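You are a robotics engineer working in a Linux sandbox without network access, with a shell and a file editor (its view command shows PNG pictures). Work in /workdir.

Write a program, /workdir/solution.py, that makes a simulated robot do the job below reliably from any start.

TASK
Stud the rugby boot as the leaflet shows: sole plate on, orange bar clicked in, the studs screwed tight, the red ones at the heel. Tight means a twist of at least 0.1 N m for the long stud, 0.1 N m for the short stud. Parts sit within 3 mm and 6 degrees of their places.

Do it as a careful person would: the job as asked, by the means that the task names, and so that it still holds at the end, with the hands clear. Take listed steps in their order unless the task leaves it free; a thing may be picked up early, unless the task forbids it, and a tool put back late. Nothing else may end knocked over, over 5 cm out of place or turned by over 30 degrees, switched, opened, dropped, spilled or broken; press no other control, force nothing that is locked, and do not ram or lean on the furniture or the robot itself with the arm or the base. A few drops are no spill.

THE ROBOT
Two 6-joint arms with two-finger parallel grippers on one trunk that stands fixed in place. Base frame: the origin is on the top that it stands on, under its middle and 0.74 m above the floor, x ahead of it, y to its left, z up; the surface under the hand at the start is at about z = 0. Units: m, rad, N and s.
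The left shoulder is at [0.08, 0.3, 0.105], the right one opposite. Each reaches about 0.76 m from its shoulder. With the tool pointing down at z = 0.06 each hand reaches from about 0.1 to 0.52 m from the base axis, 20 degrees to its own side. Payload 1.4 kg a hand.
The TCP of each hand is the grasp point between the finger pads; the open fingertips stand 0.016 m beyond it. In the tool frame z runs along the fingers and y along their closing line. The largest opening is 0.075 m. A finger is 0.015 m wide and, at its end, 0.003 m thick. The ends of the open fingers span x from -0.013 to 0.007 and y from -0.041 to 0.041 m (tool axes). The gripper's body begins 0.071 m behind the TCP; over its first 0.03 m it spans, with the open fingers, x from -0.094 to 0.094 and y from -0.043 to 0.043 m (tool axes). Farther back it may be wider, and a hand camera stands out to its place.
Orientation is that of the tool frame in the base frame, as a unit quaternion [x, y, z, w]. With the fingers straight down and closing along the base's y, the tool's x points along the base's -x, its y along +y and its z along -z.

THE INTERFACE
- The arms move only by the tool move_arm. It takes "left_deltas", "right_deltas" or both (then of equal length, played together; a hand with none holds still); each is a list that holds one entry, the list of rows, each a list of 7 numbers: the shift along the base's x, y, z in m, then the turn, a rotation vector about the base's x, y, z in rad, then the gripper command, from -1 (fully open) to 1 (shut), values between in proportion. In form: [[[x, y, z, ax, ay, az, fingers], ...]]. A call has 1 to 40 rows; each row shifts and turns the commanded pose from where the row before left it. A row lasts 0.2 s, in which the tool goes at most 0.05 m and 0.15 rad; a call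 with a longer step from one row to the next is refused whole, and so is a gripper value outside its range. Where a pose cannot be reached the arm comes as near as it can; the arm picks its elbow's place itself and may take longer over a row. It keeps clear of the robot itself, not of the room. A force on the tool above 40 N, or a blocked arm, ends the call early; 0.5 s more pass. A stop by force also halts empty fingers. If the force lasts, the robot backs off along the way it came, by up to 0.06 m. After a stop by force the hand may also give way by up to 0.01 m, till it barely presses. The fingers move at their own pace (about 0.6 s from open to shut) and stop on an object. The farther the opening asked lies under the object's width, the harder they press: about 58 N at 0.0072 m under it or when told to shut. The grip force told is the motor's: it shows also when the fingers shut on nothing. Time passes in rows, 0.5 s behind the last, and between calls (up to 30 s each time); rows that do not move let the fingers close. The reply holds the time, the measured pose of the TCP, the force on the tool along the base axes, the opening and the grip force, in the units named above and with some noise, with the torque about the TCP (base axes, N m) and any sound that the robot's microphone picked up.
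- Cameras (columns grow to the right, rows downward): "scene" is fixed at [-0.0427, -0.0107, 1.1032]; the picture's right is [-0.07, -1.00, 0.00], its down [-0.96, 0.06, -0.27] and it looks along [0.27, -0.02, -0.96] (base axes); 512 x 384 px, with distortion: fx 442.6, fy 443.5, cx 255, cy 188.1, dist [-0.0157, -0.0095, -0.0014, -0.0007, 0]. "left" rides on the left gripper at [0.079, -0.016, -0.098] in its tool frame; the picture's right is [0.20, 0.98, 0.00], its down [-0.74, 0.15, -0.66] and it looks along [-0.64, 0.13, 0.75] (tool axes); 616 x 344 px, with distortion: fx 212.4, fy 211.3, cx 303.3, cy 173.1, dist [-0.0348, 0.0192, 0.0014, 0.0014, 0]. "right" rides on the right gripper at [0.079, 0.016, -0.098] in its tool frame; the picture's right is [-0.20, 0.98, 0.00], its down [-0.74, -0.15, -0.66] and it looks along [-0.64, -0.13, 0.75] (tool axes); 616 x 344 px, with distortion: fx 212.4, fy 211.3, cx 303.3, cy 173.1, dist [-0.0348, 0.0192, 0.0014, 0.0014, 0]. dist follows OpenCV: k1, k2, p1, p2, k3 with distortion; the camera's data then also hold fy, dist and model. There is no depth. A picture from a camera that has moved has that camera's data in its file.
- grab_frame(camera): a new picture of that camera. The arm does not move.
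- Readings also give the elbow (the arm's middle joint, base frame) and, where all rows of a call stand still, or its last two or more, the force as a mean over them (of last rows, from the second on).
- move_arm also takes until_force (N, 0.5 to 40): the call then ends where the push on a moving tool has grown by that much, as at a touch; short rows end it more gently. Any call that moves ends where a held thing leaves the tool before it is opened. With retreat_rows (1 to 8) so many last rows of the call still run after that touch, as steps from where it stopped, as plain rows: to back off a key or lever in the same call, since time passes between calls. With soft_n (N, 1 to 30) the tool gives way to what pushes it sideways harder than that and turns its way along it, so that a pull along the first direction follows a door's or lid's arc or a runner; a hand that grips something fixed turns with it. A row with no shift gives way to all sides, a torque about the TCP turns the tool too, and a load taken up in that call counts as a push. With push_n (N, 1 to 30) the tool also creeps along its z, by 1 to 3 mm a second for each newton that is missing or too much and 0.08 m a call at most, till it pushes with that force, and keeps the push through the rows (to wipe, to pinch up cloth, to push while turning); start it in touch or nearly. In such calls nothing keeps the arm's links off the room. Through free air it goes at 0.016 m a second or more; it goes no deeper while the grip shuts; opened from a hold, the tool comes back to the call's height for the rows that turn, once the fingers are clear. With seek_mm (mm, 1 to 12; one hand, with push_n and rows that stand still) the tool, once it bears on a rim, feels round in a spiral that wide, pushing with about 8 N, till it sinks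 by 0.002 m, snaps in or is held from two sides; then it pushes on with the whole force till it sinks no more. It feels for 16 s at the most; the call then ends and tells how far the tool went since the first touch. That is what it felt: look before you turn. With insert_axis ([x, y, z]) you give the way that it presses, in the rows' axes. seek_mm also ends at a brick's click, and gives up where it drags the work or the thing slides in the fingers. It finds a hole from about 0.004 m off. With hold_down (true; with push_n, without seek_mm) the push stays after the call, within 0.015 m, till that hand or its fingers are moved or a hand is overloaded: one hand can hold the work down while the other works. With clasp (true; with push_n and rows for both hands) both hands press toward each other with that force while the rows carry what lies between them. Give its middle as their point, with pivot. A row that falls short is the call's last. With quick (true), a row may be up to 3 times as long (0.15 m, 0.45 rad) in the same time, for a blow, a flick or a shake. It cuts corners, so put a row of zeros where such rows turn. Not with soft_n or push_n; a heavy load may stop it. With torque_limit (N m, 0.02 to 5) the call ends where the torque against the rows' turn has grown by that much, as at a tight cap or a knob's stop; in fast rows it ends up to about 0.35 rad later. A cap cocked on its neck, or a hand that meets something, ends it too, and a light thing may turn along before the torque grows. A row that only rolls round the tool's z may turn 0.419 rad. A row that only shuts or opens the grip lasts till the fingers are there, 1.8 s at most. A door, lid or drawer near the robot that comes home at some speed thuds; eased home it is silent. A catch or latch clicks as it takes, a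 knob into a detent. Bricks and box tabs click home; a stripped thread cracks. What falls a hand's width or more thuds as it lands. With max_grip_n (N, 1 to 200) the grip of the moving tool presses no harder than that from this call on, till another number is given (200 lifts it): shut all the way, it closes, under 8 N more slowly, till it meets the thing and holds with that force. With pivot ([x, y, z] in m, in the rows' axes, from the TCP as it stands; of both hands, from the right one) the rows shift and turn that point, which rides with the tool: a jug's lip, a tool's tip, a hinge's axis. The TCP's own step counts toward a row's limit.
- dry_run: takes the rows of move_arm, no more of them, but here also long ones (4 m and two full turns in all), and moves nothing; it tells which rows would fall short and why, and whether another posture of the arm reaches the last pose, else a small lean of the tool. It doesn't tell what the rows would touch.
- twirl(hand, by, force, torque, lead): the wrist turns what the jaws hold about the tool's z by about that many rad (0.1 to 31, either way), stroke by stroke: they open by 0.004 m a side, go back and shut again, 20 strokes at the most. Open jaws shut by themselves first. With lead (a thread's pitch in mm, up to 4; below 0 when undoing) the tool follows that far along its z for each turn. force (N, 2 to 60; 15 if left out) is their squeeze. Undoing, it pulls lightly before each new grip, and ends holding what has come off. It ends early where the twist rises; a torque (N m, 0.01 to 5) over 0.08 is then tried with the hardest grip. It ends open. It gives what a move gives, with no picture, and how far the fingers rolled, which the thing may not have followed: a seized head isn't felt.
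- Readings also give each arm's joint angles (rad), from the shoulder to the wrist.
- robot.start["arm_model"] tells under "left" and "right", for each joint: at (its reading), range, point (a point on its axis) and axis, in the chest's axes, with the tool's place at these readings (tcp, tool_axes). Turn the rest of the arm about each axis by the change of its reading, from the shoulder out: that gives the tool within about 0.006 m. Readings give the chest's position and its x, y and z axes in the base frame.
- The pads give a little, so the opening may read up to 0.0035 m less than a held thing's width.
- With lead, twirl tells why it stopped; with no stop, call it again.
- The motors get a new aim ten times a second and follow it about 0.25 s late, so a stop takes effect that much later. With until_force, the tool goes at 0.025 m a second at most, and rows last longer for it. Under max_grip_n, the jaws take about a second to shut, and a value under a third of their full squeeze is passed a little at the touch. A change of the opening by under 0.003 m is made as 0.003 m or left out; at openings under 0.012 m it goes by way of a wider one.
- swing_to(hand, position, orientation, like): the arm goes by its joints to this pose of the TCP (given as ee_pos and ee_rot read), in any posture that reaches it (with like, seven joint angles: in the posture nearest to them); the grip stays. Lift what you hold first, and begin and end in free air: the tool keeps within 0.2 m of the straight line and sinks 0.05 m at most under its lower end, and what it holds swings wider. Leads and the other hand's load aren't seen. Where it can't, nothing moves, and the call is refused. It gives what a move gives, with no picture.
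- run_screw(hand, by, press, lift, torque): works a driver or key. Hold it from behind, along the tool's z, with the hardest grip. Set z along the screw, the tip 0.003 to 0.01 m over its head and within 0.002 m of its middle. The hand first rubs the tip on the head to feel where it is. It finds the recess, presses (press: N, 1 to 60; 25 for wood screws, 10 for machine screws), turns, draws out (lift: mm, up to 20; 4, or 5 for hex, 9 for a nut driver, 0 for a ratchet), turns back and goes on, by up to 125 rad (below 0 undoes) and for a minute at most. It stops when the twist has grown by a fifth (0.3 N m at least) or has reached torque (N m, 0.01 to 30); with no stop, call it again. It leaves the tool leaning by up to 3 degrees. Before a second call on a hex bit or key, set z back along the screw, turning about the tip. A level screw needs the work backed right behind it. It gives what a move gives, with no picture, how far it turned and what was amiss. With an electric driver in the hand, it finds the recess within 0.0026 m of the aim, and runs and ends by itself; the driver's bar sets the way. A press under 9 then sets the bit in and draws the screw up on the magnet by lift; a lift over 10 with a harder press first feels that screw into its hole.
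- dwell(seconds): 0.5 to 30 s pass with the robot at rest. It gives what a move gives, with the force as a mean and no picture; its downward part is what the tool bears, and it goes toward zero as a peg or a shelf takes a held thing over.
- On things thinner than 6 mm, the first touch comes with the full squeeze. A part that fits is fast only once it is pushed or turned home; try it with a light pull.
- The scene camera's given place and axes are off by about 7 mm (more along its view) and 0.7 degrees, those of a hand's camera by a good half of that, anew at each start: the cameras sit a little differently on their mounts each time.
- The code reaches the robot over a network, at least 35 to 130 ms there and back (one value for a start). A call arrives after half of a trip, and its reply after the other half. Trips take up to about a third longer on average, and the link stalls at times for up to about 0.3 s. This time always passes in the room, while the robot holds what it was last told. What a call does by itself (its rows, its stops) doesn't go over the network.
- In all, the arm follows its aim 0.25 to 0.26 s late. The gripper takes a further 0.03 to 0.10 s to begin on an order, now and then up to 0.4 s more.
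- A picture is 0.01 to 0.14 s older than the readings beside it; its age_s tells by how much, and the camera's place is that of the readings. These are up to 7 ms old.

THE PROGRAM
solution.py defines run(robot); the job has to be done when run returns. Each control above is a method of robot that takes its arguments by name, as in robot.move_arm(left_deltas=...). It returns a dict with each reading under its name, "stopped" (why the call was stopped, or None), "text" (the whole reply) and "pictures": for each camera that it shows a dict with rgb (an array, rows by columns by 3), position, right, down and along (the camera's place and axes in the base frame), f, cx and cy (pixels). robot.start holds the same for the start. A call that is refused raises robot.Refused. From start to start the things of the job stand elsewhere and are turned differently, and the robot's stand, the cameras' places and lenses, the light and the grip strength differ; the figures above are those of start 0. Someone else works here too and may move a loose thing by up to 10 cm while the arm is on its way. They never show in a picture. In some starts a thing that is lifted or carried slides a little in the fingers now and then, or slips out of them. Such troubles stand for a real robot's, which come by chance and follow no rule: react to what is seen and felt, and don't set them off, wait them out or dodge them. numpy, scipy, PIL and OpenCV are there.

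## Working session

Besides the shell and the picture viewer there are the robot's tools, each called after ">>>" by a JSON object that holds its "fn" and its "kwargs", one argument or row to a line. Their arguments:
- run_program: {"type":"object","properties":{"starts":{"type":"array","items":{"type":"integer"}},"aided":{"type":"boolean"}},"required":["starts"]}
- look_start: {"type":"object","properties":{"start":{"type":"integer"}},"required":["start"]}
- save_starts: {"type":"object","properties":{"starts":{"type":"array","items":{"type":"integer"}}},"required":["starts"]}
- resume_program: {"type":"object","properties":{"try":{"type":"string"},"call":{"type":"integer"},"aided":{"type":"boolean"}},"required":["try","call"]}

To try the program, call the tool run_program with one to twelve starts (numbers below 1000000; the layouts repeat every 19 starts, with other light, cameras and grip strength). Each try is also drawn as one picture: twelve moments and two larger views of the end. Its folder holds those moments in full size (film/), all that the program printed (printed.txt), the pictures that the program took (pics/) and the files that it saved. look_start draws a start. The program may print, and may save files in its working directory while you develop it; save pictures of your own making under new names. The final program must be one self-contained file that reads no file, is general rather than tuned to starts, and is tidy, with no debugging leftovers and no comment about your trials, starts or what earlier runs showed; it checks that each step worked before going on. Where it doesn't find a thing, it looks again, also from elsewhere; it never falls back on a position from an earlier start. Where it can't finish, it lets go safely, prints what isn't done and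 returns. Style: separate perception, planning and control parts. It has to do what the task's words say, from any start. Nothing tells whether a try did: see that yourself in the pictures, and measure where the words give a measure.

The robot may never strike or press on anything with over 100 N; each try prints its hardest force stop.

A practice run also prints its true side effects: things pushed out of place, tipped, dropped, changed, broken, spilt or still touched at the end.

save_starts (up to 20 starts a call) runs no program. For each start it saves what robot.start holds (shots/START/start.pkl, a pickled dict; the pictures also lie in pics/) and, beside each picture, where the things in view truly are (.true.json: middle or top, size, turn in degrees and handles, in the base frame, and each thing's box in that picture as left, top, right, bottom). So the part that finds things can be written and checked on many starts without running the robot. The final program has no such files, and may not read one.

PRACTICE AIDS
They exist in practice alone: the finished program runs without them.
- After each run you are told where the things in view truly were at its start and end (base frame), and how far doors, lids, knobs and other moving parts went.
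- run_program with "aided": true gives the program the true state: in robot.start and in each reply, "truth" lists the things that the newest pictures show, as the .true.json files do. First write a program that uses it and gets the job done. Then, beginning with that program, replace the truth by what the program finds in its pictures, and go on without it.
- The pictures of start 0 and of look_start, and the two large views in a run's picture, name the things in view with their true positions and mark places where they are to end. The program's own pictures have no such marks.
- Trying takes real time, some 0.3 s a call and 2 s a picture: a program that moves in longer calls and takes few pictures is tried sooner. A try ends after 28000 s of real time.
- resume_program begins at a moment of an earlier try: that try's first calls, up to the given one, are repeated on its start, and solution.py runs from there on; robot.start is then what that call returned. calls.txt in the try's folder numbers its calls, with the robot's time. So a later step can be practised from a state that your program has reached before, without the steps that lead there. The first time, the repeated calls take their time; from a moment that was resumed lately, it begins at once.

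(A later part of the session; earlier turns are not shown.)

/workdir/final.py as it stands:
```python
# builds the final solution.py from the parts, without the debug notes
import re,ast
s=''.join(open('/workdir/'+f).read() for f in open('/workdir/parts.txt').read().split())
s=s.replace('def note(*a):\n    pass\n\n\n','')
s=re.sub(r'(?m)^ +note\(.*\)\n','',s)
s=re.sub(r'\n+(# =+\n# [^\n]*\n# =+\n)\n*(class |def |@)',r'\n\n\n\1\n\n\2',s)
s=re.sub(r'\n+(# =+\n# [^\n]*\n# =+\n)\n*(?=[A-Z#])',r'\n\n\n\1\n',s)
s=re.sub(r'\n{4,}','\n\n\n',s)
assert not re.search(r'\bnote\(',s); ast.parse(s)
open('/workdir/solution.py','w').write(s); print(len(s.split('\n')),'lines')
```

```bash
cd /workdir && python final.py && python tmp/lint.py && python -c "import solution; print('ok')" && wc -l solution.py && diff tmp/sol_final1.py solution.py
```

```text
2416 lines
unused def run
unused arg camera q
unused arg camera lag
unused arg seen_from eye
undefined set()
long []
ok
2415 solution.py
1161,1162c1161,1162
<         guesses = [flat_pose(x, y, yaw) for x in (0, -0.015, 0.015) for y in (0, -0.015, 0.015)
<                    for yaw in (0, -0.1, 0.1, -0.2, 0.2)]
---
>         steps = (0, -1, 1, -2, 2)
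>         guesses = [flat_pose(0.015 * i, 0.015 * j, 0.1 * k) for i in steps for j in steps for k in steps]
1980c1980
<         self.carried, self.slip, self.turn = None, None, 0
---
>         self.carried, self.slips, self.turn = None, {}, 0
2051,2052c2051
<         slip, self.slip = self.slip, None
<         if slip is not None and self.scene.over_boot(slip):
---
>         if kind in self.slips and self.scene.over_boot(self.slips.pop(kind)):
2175c2174
<             self.slip = move.arm.tool[:3, 3]
---
>             self.slips[self.carried.part.kind] = move.arm.tool[:3, 3]
2205c2204
<         self.screwing = None
---
>         self.plate_sure, self.screwing = False, None
2223a2223,2226
>         """A plate that lies on the boot already may have been knocked, so it is judged afresh."""
>         if self.scene.covered():
>             self.scene.place_plate(self.scene.frame("plate"))
>             self.slips["plate"] = self.scene.frame("boot")[:3, 3]
2225,2233c2228,2236
<         if self.scene.plate_seated():
<             return
<         move = self.fetch(part, lambda: self.scene.frame("boot"))
<         arm, held = move.arm, self.present(insist=True)
<         self.set_in(arm, self.scene.frame("boot") @ inv(held), apply(held, HOLES[[0, 1, 4, 5]]))
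<         self.scene.place_plate(arm.tool @ held)
<         self.let_go(arm, move.opening)
<         if not (self.scene.plate_on_boot(self.scene.look(arm)) and self.scene.plate_seated()):
<             raise Trouble("the sole plate has not dropped over the inserts")
---
>         if not self.scene.plate_seated():
>             move = self.fetch(part, lambda: self.scene.frame("boot"))
>             arm, held = move.arm, self.present(insist=True)
>             self.set_in(arm, self.scene.frame("boot") @ inv(held), apply(held, HOLES[[0, 1, 4, 5]]))
>             self.scene.place_plate(arm.tool @ held)
>             self.let_go(arm, move.opening)
>             if not (self.scene.plate_on_boot(self.scene.look(arm)) and self.scene.plate_seated()):
>                 raise Trouble("the sole plate has not dropped over the inserts")
>         self.plate_sure = True
2263a2267
>         """The bar may knock the plate off its seat, so after a miss the plate is seen to first."""
2267a2272,2273
>             if not self.plate_sure:
>                 self.fit_plate()
2269,2274c2275,2277
<             for _ in range(3):
<                 held = self.present()
<                 if self.tuck_in(move.arm, seat(), held) or move.arm.snapped:
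<                     move.arm.press(apply(held, 0.002 * Z), 36)
<                     break
<                 move.arm.rise(0.02)
---
>             held, self.plate_sure = self.present(), False
>             if self.tuck_in(move.arm, seat(), held) or move.arm.snapped:
>                 move.arm.press(apply(held, 0.002 * Z), 36)
```

```bash
cd /workdir && ls runs | grep ^058 && python tmp/n.py $(ls runs | grep ^058 | paste -sd,) "plate off" trouble 2>&1 | cut -c1-200 | head -70
```

```text
058_start116
058_start119
058_start122
058_start126
058_start129
058_start130
058_start194
058_start213
== 058_start116
92 plate off: [-341.4,98.3,-126.2] [-126.1,-126.0,-126.3,-126.1,-126.3,-126.2] True 
184 plate off: [0.3,0.3,0.1] [0.0,0.1,0.1,0.2,0.1,0.2] True  || [400, -66, 140] y-180 t0
252 trouble: the orange bar has not clicked in  || [438, -68, 174] y0 t1
280 plate off: [0.0,-0.3,0.6] [0.7,0.8,0.5,0.6,0.5,0.5] True  || [459, 89, 7] y13 t0
320 trouble: the orange bar has not clicked in  || [436, -67, 174] y0 t1
373 trouble: (plate knocked)  || [396, -66, 145] y-178 t0
384 plate off: [4.3,0.1,5.0] [4.9,4.8,5.1,5.0,5.2,5.1] True  || [396, -66, 145] y-178 t0
412 plate off: [1.0,-0.1,-0.3] [-0.6,-0.7,-0.2,-0.3,-0.1,-0.1] True  || [400, -66, 140] y-180 t0
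462 trouble: the orange bar has not clicked in  || [440, -68, 150] y0 t1
491 plate off: [0.5,-0.0,0.4] [0.8,0.7,0.4,0.2,0.2,0.0] True  || [459, 93, 7] y12 t0
== 058_start119
82 plate off: [-361.9,103.1,-125.7] [-125.7,-125.7,-125.7,-125.8,-125.8,-125.8] True 
134 plate off: [0.2,0.8,-0.2] [-0.5,-0.2,-0.5,0.0,-0.3,0.1] True  || [317, 50, 140] y-90 t0
193 trouble: the orange bar has not clicked in  || [319, 87, 172] y-90 t2
219 plate off: [0.4,0.2,0.3] [-0.3,0.1,0.1,0.7,0.3,0.9] True  || [263, 268, 7] y-74 t0
308 trouble: the orange bar has not clicked in  || [318, 86, 171] y-90 t2
357 trouble: (plate knocked)  || [312, 45, 145] y-91 t0
364 plate off: [4.6,-4.8,5.2] [4.7,5.1,4.9,5.5,5.1,5.6] True  || [312, 45, 145] y-91 t0
390 plate off: [0.7,-0.2,-0.1] [-0.3,0.0,-0.3,0.2,-0.2,0.2] True  || [316, 50, 140] y-90 t0
== 058_start122
83 plate off: [-325.5,-9.5,-124.9] [-124.6,-124.6,-125.0,-125.0,-125.1,-125.1] True 
123 plate off: [0.9,-0.1,-0.1] [-0.5,-0.3,-0.2,0.1,-0.1,0.2] True  || [317, -50, 140] y-90 t0
162 trouble: the orange bar has not clicked in  || [318, -14, 171] y90 t1
191 plate off: [0.1,0.3,-0.2] [0.0,0.2,-0.4,-0.1,-0.5,-0.3] True  || [216, 23, 7] y64 t0
217 trouble: the orange bar has not clicked in  || [319, -11, 172] y90 t0
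271 trouble: (plate knocked)  || [320, -58, 145] y-90 t0
278 plate off: [8.0,4.1,4.4] [4.5,4.7,4.2,4.5,4.1,4.3] True  || [320, -58, 145] y-90 t0
306 plate off: [-1.1,-0.5,-0.5] [-0.1,-0.4,-0.3,-0.8,-0.6,-0.9] True  || [316, -50, 140] y-90 t0
== 058_start126
85 plate off: [-286.3,-80.1,-125.3] [-125.2,-125.1,-125.4,-125.3,-125.5,-125.4] True 
180 plate off: [0.1,-0.0,-0.2] [-0.5,-0.5,-0.1,-0.1,0.1,0.1] True  || [366, 0, 140] y-90 t0
241 trouble: the orange bar has not clicked in  || [368, 37, 165] y-90 t2
270 plate off: [0.7,0.2,0.4] [0.6,0.8,0.2,0.4,0.1,0.3] True  || [225, -450, 7] y81 t0
298 trouble: the orange bar has not clicked in  || [370, 40, 169] y-90 t1
348 trouble: (plate knocked)  || [375, -2, 145] y-92 t0
356 plate off: [2.8,7.7,4.9] [4.7,5.0,4.7,5.1,4.8,5.1] True  || [375, -2, 145] y-92 t0
386 plate off: [-0.3,0.0,-0.5] [-0.3,-0.5,-0.4,-0.6,-0.5,-0.7] True  || [367, 0, 140] y-90 t0
== 058_start129
87 plate off: [-367.6,105.4,-125.8] [-125.3,-125.4,-125.8,-125.9,-126.1,-126.2] True 
123 plate off: [0.9,-0.1,-0.6] [-0.5,-0.3,-0.8,-0.5,-0.9,-0.7] True  || [366, 100, 140] y-90 t0
150 trouble: the orange bar has not clicked in  || [370, 137, 171] y-90 t1
176 plate off: [0.8,-0.6,-0.1] [-0.4,-0.1,-0.4,0.2,-0.2,0.2] True  || [221, 155, 7] y24 t0
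201 trouble: the orange bar has not clicked in  || [368, 134, 171] y-90 t1
255 trouble: (plate knocked)  || [362, 103, 145] y-94 t0
262 plate off: [-3.2,-4.7,4.2] [3.9,4.1,4.1,4.5,4.3,4.6] True  || [362, 103, 145] y-94 t0
304 plate off: [-0.5,1.0,-0.2] [-0.3,-0.0,-0.4,0.0,-0.3,-0.0] True  || [366, 100, 140] y-90 t0
== 058_start130
84 plate off: [-331.2,30.1,-125.2] [-124.8,-125.0,-125.1,-125.4,-125.3,-125.6] True 
120 plate off: [1.3,0.1,0.5] [-0.0,-0.0,0.6,0.6,0.9,0.9] True  || [367, -50, 140] y-90 t0
152 trouble: the orange bar has not clicked in  || [368, -14, 168] y-90 t1
179 plate off: [0.5,0.7,-0.2] [0.1,0.1,-0.3,-0.3,-0.5,-0.5] True  || [194, -32, 7] y-92 t0
202 trouble: the orange bar has not clicked in  || [371, -10, 169] y-90 t1
252 trouble: (plate knocked)  || [362, -40, 145] y-85 t0
259 plate off: [-10.3,-3.0,4.9] [4.6,4.9,4.7,5.1,4.8,5.2] True  || [362, -40, 145] y-85 t0
286 plate off: [-0.9,0.7,-0.2] [0.4,0.1,-0.1,-0.4,-0.3,-0.6] True  || [367, -50, 140] y-90 t0
== 058_start194
86 plate off: [-364.0,-64.9,-124.1] [-123.9,-123.8,-124.2,-124.2,-124.3,-124.3] True 
125 plate off: [0.9,0.3,-0.3] [-0.3,0.0,-0.5,-0.1,-0.5,-0.1] True  || [366, 0, 140] y-90 t0
152 trouble: the orange bar has not clicked in  || [368, 36, 169] y-90 t0
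182 plate off: [-0.3,-0.9,0.2] [0.1,0.0,0.3,0.2,0.4,0.3] True  || [201, 113, 7] y24 t0
216 trouble: the orange bar has not clicked in  || [367, 34, 167] y-89 t2
272 trouble: (plate knocked)  || [368, -4, 145] y-95 t0
286 plate off: [3.9,1.3,5.0] [4.7,5.0,4.7,5.2,4.9,5.2] True  || [368, -4, 145] y-95 t0
317 plate off: [-0.4,0.9,-0.7] [-0.6,-0.7,-0.6,-0.7,-0.7,-0.8] True  || [366, 0, 140] y-90 t0
== 058_start213
85 plate off: [-364.6,-64.6,-125.2] [-124.9,-124.9,-125.3,-125.2,-125.4,-125.4] True 
128 plate off: [0.1,0.6,-0.4] [-0.6,-0.3,-0.7,-0.1,-0.6,-0.1] True  || [367, 0, 140] y-90 t0
153 trouble: the orange bar has not clicked in  || [369, 38, 171] y-89 t0
183 plate off: [-0.8,0.7,0.6] [0.5,0.6,0.6,0.7,0.6,0.8] True  || [200, 113, 7] y24 t0
```

```bash
cd /workdir && sed -n 1965,2415p solution.py
```

```text
class Carried(NamedTuple):
    """A thing in hand: as it lay, the move that took it, and its pose in the tool frame."""
    part: Part
    move: Move
    held: np.ndarray


class Handler:
    """Looks for things, picks them up and lays them down, one arm at a time."""

    def __init__(self, robot):
        self.arms = [Arm(robot, hand) for hand in HANDS]
        self.scene = Scene(robot, self.arms)
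        self.planner = Planner(self.scene)
        self.carried, self.slips, self.turn = None, {}, 0

    def rest(self, arm):
        if not arm.resting:
            arm.travel(arm.rest, self.planner.obstacles(arm))

    def park(self):
        for arm in self.arms:
            self.rest(arm)

    def go(self, arm, goal, part=None):
        """Take an arm to a joint vector, with the other arm out of its way."""
        self.rest(next(other for other in self.arms if other is not arm))
        arm.travel(goal, self.planner.obstacles(arm, part))

    def hover(self, arm, T, height=HOVER, part=None):
        self.go(arm, arm.motors(shifted(T, height * Z)), part)

    def look(self, arm):
        view = self.scene.look(arm)
        self.scene.refresh(view, empty=not len(arm.load))
        return view

    def go_look(self, point, distance, arms=None, **how):
        """A picture of a point by the arm that gets it most easily; None if neither can."""
        options = [(arm, *self.planner.viewpoint(arm, point, distance, **how)) for arm in arms or self.arms]
        arm, goal, cost = min(options, key=lambda option: option[2])
        if not np.isfinite(cost):
            return None
        arm.open(FULL_OPENING)
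        self.go(arm, goal)
        return self.look(arm)

    def overview(self):
        """Pictures of the whole table, each time from somewhat different places. The arms begin and end at rest."""
        views, sway = [self.scene.look()], np.sin(2.4 * self.turn) * np.array([0.15, 0, 0, 0, 0.1, 0])
        self.turn += 1
        for arm in self.arms:
            arm.open(FULL_OPENING)
            for q in OVERVIEWS + sway:
                arm.drive(paced(arm.chain, [arm.q, q * MIRROR[arm.hand]], 0.04), rest=2)
                views.append(self.scene.look(arm))
            arm.drive(paced(arm.chain, [arm.q, arm.rest], 0.04))
        return views

    def survey(self):
        """Find the large things, and look at the boot from all sides."""
        for arm in self.arms:
            if not arm.resting:
                lifted = np.minimum(arm.q, [9, -0.25, 9, 9, 9, 9])
                arm.drive(paced(arm.chain, [arm.q, lifted, arm.rest], 0.035))
        for _ in range(3):
            self.scene.take_in(self.overview())
            if len(self.scene.things) == len(KINDS):
                break
        if "boot" not in self.scene.things:
            raise Trouble("the boot is not in sight")
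        for arm in self.arms[::-1]:
            for side in (-1.2, 0.8):
                self.go_look(self.scene.frame("boot")[:3, 3], 0.24, [arm], side=side * MIRROR[arm.hand][0], slant=0.8)

    def strays(self, kind, clearness):
        """Look whether a thing lies on the boot."""
        view = self.go_look(self.scene.frame("boot")[:3, 3], SIGHT[kind])
        if view and kind == "plate":
            return self.scene.places(kind) if self.scene.plate_on_boot(view) else []
        return self.scene.strays(view, kind, clearness) if view else []

    def leads(self, kind):
        """Places at which to look for a thing: on the boot if it slipped there, those known, those that new
        overviews show, and the boot again."""
        if kind in self.slips and self.scene.over_boot(self.slips.pop(kind)):
            yield from self.strays(kind, 1.5)
        yield from self.scene.places(kind)
        for _ in range(2):
            self.park()
            self.scene.take_in_again(self.overview())
            yield from self.scene.places(kind) + self.scene.hints.get(kind, [])
        yield from self.strays(kind, 1)

    def find(self, kind):
        """Look closely at the likeliest places of a thing till it is seen."""
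        for point in self.leads(kind):
            view = self.go_look(point, SIGHT[kind])
            part = view and self.scene.inspect(view, kind, point)
            if not part or kind in PIECES:
                self.scene.forget(kind, point)
            if part:
                self.scene.remember(kind, part.middle)
                return part
        raise Trouble(f"no {NAMES[kind]} is in sight")

    def approach(self, part, move):
        """Hover over a thing and look again. Returns it as it is now, and whether the move still suits it."""
        move.arm.open(move.opening)
        self.hover(move.arm, move.take, part=part)
        seen = self.scene.inspect(self.look(move.arm), part.kind, part.middle, part)
        if seen is None:
            return self.find(part.kind), False
        seen = facing_like(seen, part)
        change = untwist(inv(footing(part)) @ footing(seen))
        move.take = footing(seen) @ inv(footing(part)) @ move.take
        return seen, norm(change[:3]) < 0.008 and norm(change[3:]) < 0.2 and norm(seen.T[:3, 2] - part.T[:3, 2]) < 0.3

    def pick(self, part, move):
        """Grip a thing and lift it."""
        arm, T = move.arm, part.T
        arm.line(shifted(move.take, 0.009 * Z))
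        arm.settle(move.take, [PINCH], 0.008, 0.0012, 3)
        if part.kind in STUD_LENGTH and not part.on_end and move.take[2, 0] > 0.2:
            arm.line(shifted(move.take, -0.004 * Z), 0.004, touching=True)
            floor = lowest(arm.tool) - part.ground
            T = shifted(T, np.clip(floor, -0.004, 0.004) * Z)
        else:
            arm.line(move.take, 0.004)
            arm.settle(move.take, [PINCH], 0, 0.002, 2)
        if part.kind == "plate":
            arm.sink(shifted(move.take, -0.001 * Z))
        arm.grip(0, STUD_GRIP if part.kind in STUD_LENGTH else FULL_GRIP)
        held = centred(inv(arm.tool) @ T, part.kind)
        if not WIDTHS[part.kind][0] < arm.opening < WIDTHS[part.kind][1]:
            self.let_go(arm, move.opening)
            raise Trouble(f"the fingers missed the {NAMES[part.kind]}")
        self.scene.forget(part.kind, part.middle)
        arm.load, self.carried = load_balls(part.kind, held), Carried(part, move, held)
        arm.rise(HOVER, 0.008)

    def let_go(self, arm, opening):
        arm.load, self.carried = (), None
        arm.grip(opening)
        arm.rise(HOVER, 0.01)

    def put_down(self, T):
        """Lay what is carried down with the tool in pose T."""
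        part, move, held = self.carried
        arm = move.arm
        self.hover(arm, T)
        arm.line(shifted(T, 0.006 * Z))
        arm.line(shifted(T, -0.002 * Z), 0.003, touching=True)
        part = Part(part.kind, arm.tool @ held, 0.0)
        if part.kind == "plate":
            self.scene.place_plate(part.T)
        self.scene.remember(part.kind, part.middle)
        self.let_go(arm, move.opening)
        self.look(arm)

    def fetch(self, part, seat):
        """Get a thing in hand with a grip that can put it in its seat, a pose that `seat()` tells."""
        kind = part.kind
        for _ in range(8):
            move = self.planner.move(part, seat())
            try:
                if move is None:
                    raise Trouble(f"there is no way to grip the {NAMES[kind]}")
                if kind == "plate" and move.final and not self.scene.covered():
                    self.hover(move.arm, move.leave)
                    self.look(move.arm)
                part, suits = self.approach(part, move)
                if not suits:
                    continue
                self.pick(part, move)
            except Trouble:
                self.planner.failed += [move] if move else []
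                self.scene.remember(kind, part.middle, first=False)
                raise
            if move.final:
                return move
            self.put_down(move.leave)
            part = self.find(kind)
        raise Trouble(f"the {NAMES[kind]} could not be taken")

    def present(self, insist=False):
        """Hold what is carried over its seat and look at both. Returns its pose in the tool frame; if it isn't seen
        clearly, the last one known will do unless told to `insist`."""
        part, move, held = self.carried
        arm = move.arm
        self.hover(arm, move.leave, HOVER + 0.01)
        if part.kind == "plate":
            seen = self.scene.plate_in_hand(self.scene.look(arm), held)
        else:
            first = self.look(arm)
            arm.line(shifted(move.leave, 0.03 * Z))
            seen = self.scene.part_in_hand([first, self.look(arm)], part.kind, held)
        if seen is not None:
            self.carried = Carried(part, move, seen)
        elif insist:
            raise Trouble(f"the {NAMES[part.kind]} does not sit right in the fingers")
        return self.carried.held

    def recover(self):
        """After trouble: put what is in hand back where it was, or else let go of it low down, and get clear."""
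        self.turn += 1
        move = self.carried and self.carried.move
        if move and not len(move.arm.load):
            self.slips[self.carried.part.kind] = move.arm.tool[:3, 3]
        elif move:
            try:
                move.arm.rise(0.02)
                self.put_down(move.take)
            except Trouble:
                move.arm.lower(max(apply(move.arm.tool, PINCH)[2] - 0.02, 0.001), step=0.01, until_force=10)
        self.carried = None
        for arm in self.arms:
            if not arm.resting:
                self.let_go(arm, max(arm.opening + 0.012, STROKE_OPENING))
                self.rest(arm)


# ======================================================================================
# Control: the job
# ======================================================================================

BAR_SEAT = pose(SLOT - PLATE_THICKNESS * Z)
STUDS = ("long", "long", "short", "short", "short", "short")          # for HOLES, from heel to toe
TWIST = 0.2          # N m, at which a stud counts as tight
IDLE_TWIST = 0.12          # N m, which the wrist's friction shows in a stroke
MOST_TAPS, MOST_STROKES = 14, 130


class Job(Handler):
    """The leaflet's steps. Each raises Trouble unless its result is seen, heard or felt."""

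    def __init__(self, robot):
        super().__init__(robot)
        self.plate_sure, self.screwing = False, None

    def set_in(self, arm, T, spots):
        """Lower the plate over the inserts, where it is in tool pose T, and wiggle it if it catches on them."""
        def height():
            return (apply(arm.tool, spots) - apply(T, spots))[:, 2]

        arm.line(shifted(T, (PLATE_THICKNESS + 0.004) * Z), 0.008)
        arm.settle(T, spots, PLATE_THICKNESS + 0.003, 0.0005, 6)
        arm.lower(height().mean() + 0.003, step=0.002)
        for size in (0.002, 0.003, 0.004, 0.005):
            if height().max() < 0.45 * PLATE_THICKNESS:
                break
            level, middle = shifted(T, height().mean() * Z), apply(T, spots).mean(0)
            sway = [turned(shifted(level, size * direction(angle)), 3 * size * np.sin(1.5 * angle) * Z, middle)
                    for angle in np.arange(12) * np.pi / 3]
            arm.follow(np.array(sway + [level]), push=-1.5 * Z)

    def fit_plate(self):
        """A plate that lies on the boot already may have been knocked, so it is judged afresh."""
        if self.scene.covered():
            self.scene.place_plate(self.scene.frame("plate"))
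            self.slips["plate"] = self.scene.frame("boot")[:3, 3]
        part = self.find("plate")
        if not self.scene.plate_seated():
            move = self.fetch(part, lambda: self.scene.frame("boot"))
            arm, held = move.arm, self.present(insist=True)
            self.set_in(arm, self.scene.frame("boot") @ inv(held), apply(held, HOLES[[0, 1, 4, 5]]))
            self.scene.place_plate(arm.tool @ held)
            self.let_go(arm, move.opening)
            if not (self.scene.plate_on_boot(self.scene.look(arm)) and self.scene.plate_seated()):
                raise Trouble("the sole plate has not dropped over the inserts")
        self.plate_sure = True

    def tuck_in(self, arm, seat, held):
        """Dip one corner of the bar into the slot, slide it into the slot's corner, and lay the bar down.
        Returns whether the slot's side stopped it."""
        seat = facing_like(Part("bar", seat, 0), Part("bar", arm.tool @ held, 0)).T
        end = np.sign(held[0, 0])

        def tool(side, inward, height, pitch, roll):
            """The tool's pose with the bar's corner so many mm inside and above the slot's, and the bar tilted."""
            corner, R = MM * np.array([30 * end, 7 * side, 0]), rot(end * pitch * Y) @ rot(-side * roll * X)
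            shift = MM * np.array([-end * inward[0], -side * inward[1], height])
            return seat @ at(corner + shift, R, corner) @ inv(held)

        side = max((-1, 1), key=lambda side: arm.chain.slack(arm.motors(tool(side, (5, 2), 8, 0.18, 0.12))))
        corner, dipped = apply(held, MM * np.array([30 * end, 7 * side, 0])), tool(side, (5, 2), 5, 0.18, 0.12)
        along, across = end * seat[:3, 0], side * seat[:3, 1]
        arm.line(shifted(dipped, 0.006 * Z), 0.008)
        arm.settle(dipped, [corner], 0.005, 0.0007, 4)
        arm.lower((apply(arm.tool, corner) - apply(dipped, corner))[2] + 0.003, corner)
        last = dipped
        for shape, step, push in ((((4, -0.5), 2, 0.18, 0.12), 0.002, across), (((3, -0.5), 1, 0.18, 0), 0.004, across),
                                  (((-1, 0), 1, 0.18, 0), 0.004, 1.5 * along), (((-1, 0), 1, 0, 0), 0.004, along)):
            T = tool(side, *shape)
            arm.follow(between(last, T, step, corner), push=push - 1.5 * Z, spot=corner)
            last = T
            if (apply(arm.tool, corner) - apply(T, corner)) @ across > 0.0045:
                return False
        return True

    def fit_bar(self):
        """The bar may knock the plate off its seat, so after a miss the plate is seen to first."""
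        def seat():
            return self.scene.frame("plate") @ BAR_SEAT

        if not any(arm.snapped for arm in self.arms):
            if not self.plate_sure:
                self.fit_plate()
            move = self.fetch(self.find("bar"), seat)
            held, self.plate_sure = self.present(), False
            if self.tuck_in(move.arm, seat(), held) or move.arm.snapped:
                move.arm.press(apply(held, 0.002 * Z), 36)
            if not move.arm.snapped:
                raise Trouble("the orange bar has not clicked in")
            self.let_go(move.arm, move.opening)
        self.scene.fitted("bar", seat())

    def tap_in(self, arm, T, tip, doubt):
        """Tap with a stud's shank round its place in tool pose T, first beside it for the height.
        Returns whether it has sunk, or been twitched in the fingers, as by the mouth of its hole."""
        search, levels, skids, width = HoleSearch(yaw_of(T), doubt), [], [0 * Z], arm.opening
        offset, gap = 0.0045 * direction(yaw_of(T) + np.pi / 2), 0.006
        arm.line(shifted(T, offset + gap * Z), 0.008, tip)
        for _ in range(MOST_TAPS):
            target = shifted(T, offset - np.mean(skids, axis=0) + (np.median(levels[:3]) if levels else -0.001) * Z)
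            arm.settle(target, [tip], gap, 0.0005 if levels else 0.001, 2)
            aim = arm.landing(target, [tip])[0][0] + apply(target, tip) - apply(T, tip)
            arm.lower((apply(arm.tool, tip) - apply(target, tip))[2] + 0.004, tip)
            spot = apply(arm.tool, tip) - apply(T, tip)
            if arm.opening < width - 0.001 or (levels and spot[2] < np.median(levels[-5:]) - 0.001):
                return True
            levels.append(spot[2])
            skids.append(0.5 * (spot - aim) * (1, 1, 0))
            for place, surely in ((spot, 0.8), ((spot + aim) / 2, 0.6), (offset, 0.3)):
                search.missed(place, surely)
            offset, gap = search.likeliest(), 0.003
            arm.lower(-gap, tip)
        return False

    def catch_thread(self, arm, T, tip):
        """Turn a stud that is in its hole a little way, and try with a light pull whether its thread holds."""
        point = apply(arm.tool, tip)
        start = at(point, T[:3, :3], tip)
        arm.follow(np.array([turned(start, -angle * Z, point) for angle in np.linspace(0, CATCH, 18)]), push=-2.5 * Z)
        return (apply(arm.bear(2.0 * Z), tip) - point)[2] <= 0.005

    def start_stud(self, kind, hole):
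        """Set a stud in its hole so that it holds."""
        def seat():
            return self.scene.frame("plate") @ pose(hole)

        move = self.fetch(self.find(kind), seat)
        arm, shaken = move.arm, False
        for doubt in (0.002, 0.004, 0.006):
            held = self.present(insist=shaken)
            tip = apply(held, -SHANK * Z)
            T = at(seat()[:3, 3], tool_axes(yaw_of(move.leave), np.arctan2(-held[0, 2], -held[2, 2])), tip)
            shaken = self.tap_in(arm, T, tip, doubt)
            if shaken and self.catch_thread(arm, T, tip):
                break
            arm.rise(0.015)
        else:
            raise Trouble("the stud's thread does not catch")
        self.screwing = Screwing(kind, hole, arm.facing())
        self.let_go(arm, move.opening)

    def stroke(self, arm, stud, turn, last):
        """Grip a stud and turn it as far as the yaw `last`. Returns whether it is tight."""
        first = yaw_of(arm.tool)
        stopped = arm.follow(turn(last, 0.14 if stud.height > 0.001 else 0.07), touching=True, grip=0,
                             torque_limit=TWIST, max_grip_n=STUD_GRIP)
        if arm.opening < WIDTHS[stud.kind][0]:
            stud.misses += 1
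            raise Trouble("the fingers missed the stud")
        tight = stopped or arm.twist > IDLE_TWIST + 0.7 * TWIST
        if tight:
            stopped = arm.follow(turn(yaw_of(arm.tool) - 0.2, 0.03), touching=True, torque_limit=TWIST)
            tight = stopped or arm.twist > IDLE_TWIST + 1.2 * TWIST
        stud.flats, stud.turned = arm.facing(), stud.turned + wrap(first - yaw_of(arm.tool))
        return bool(tight)

    def screw_down(self, stud):
        """Turn a stud stroke by stroke till it bears a twist without giving; three times over, if that comes early."""
        centre = apply(self.scene.frame("plate"), stud.hole)
        arm, yaw, lean, _ = max(((arm, *self.planner.stroke(arm, centre)) for arm in self.arms),
                                key=lambda plan: min(plan[3], 1.2) + 0.3 * (norm(plan[0].q - plan[0].rest) > 0.2))

        def turn(last, step):
            first = yaw_of(arm.tool)
            angles = first + np.linspace(0, wrap(last - first), int(abs(wrap(last - first)) / step) + 2)[1:]
            return np.array([stud.tool(centre, angle, lean) for angle in angles])

        arm.open(STROKE_OPENING)
        self.hover(arm, stud.tool(centre, stud.facing(yaw), lean))
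        self.look(arm)
        centre = apply(self.scene.frame("plate"), stud.hole)
        ready = stud.tool(centre, stud.facing(yaw), lean)
        arm.line(shifted(ready, 0.006 * Z), 0.006)
        arm.line(ready, 0.003)
        friction, patience, stalls = arm.friction, 1, 0
        for _ in range(MOST_STROKES):
            miss = apply(arm.tool, PINCH) - apply(stud.tool(centre, yaw_of(arm.tool), lean), PINCH)
            if norm(miss / (0.003, 0.003, 0.0017)) > patience:
                arm.follow(turn(yaw - STROKE, 0.14), touching=True)
                patience += 0.2
            else:
                tight = self.stroke(arm, stud, turn, yaw - STROKE)
                patience, stalls = 1, (stalls + 1) * tight
                if stalls > (0 if stud.height < 0.001 else 2):
                    break
            arm.follow(turn(stud.facing(yaw), 0.14), grip=STROKE_OPENING)
        else:
            raise Trouble("the stud does not get tight")
        arm.friction, arm.offset = friction, np.zeros(6)
        self.scene.fitted(stud.kind, self.scene.frame("plate") @ pose(stud.hole))
        self.let_go(arm, STROKE_OPENING)

    def fit_stud(self, kind, hole):
        """A stud that the fingers keep missing before they have turned it much has left its hole."""
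        stud = self.screwing
        if stud is None or stud.hole is not hole or (stud.misses > 1 and stud.turned < 2 * STROKE):
            self.start_stud(kind, hole)
        self.screw_down(self.screwing)

    def attempt(self, step, tries=10):
        """Do a step, and after trouble of any kind do it again. Returns the last trouble if it stays undone."""
        for _ in range(tries):
            try:
                return step()
            except Exception as trouble:
                last = trouble
                    self.recover()
        return last


def run(robot):
    job = Job(robot)
    steps = [("find the boot", job.survey), ("put the sole plate on", job.fit_plate),
             ("click the orange bar in", job.fit_bar)]
    steps += [(f"screw a {NAMES[kind]} tight in hole {k + 1}", functools.partial(job.fit_stud, kind, hole))
              for k, (kind, hole) in enumerate(zip(STUDS, HOLES))]
    for k, (_, step) in enumerate(steps):
        trouble = job.attempt(step)
        if trouble:
            print(f"Stopped: {trouble}. Not done:", "; ".join(name for name, _ in steps[k:]))
            break
    else:
        print("The boot is studded.")
    job.attempt(job.park)
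```

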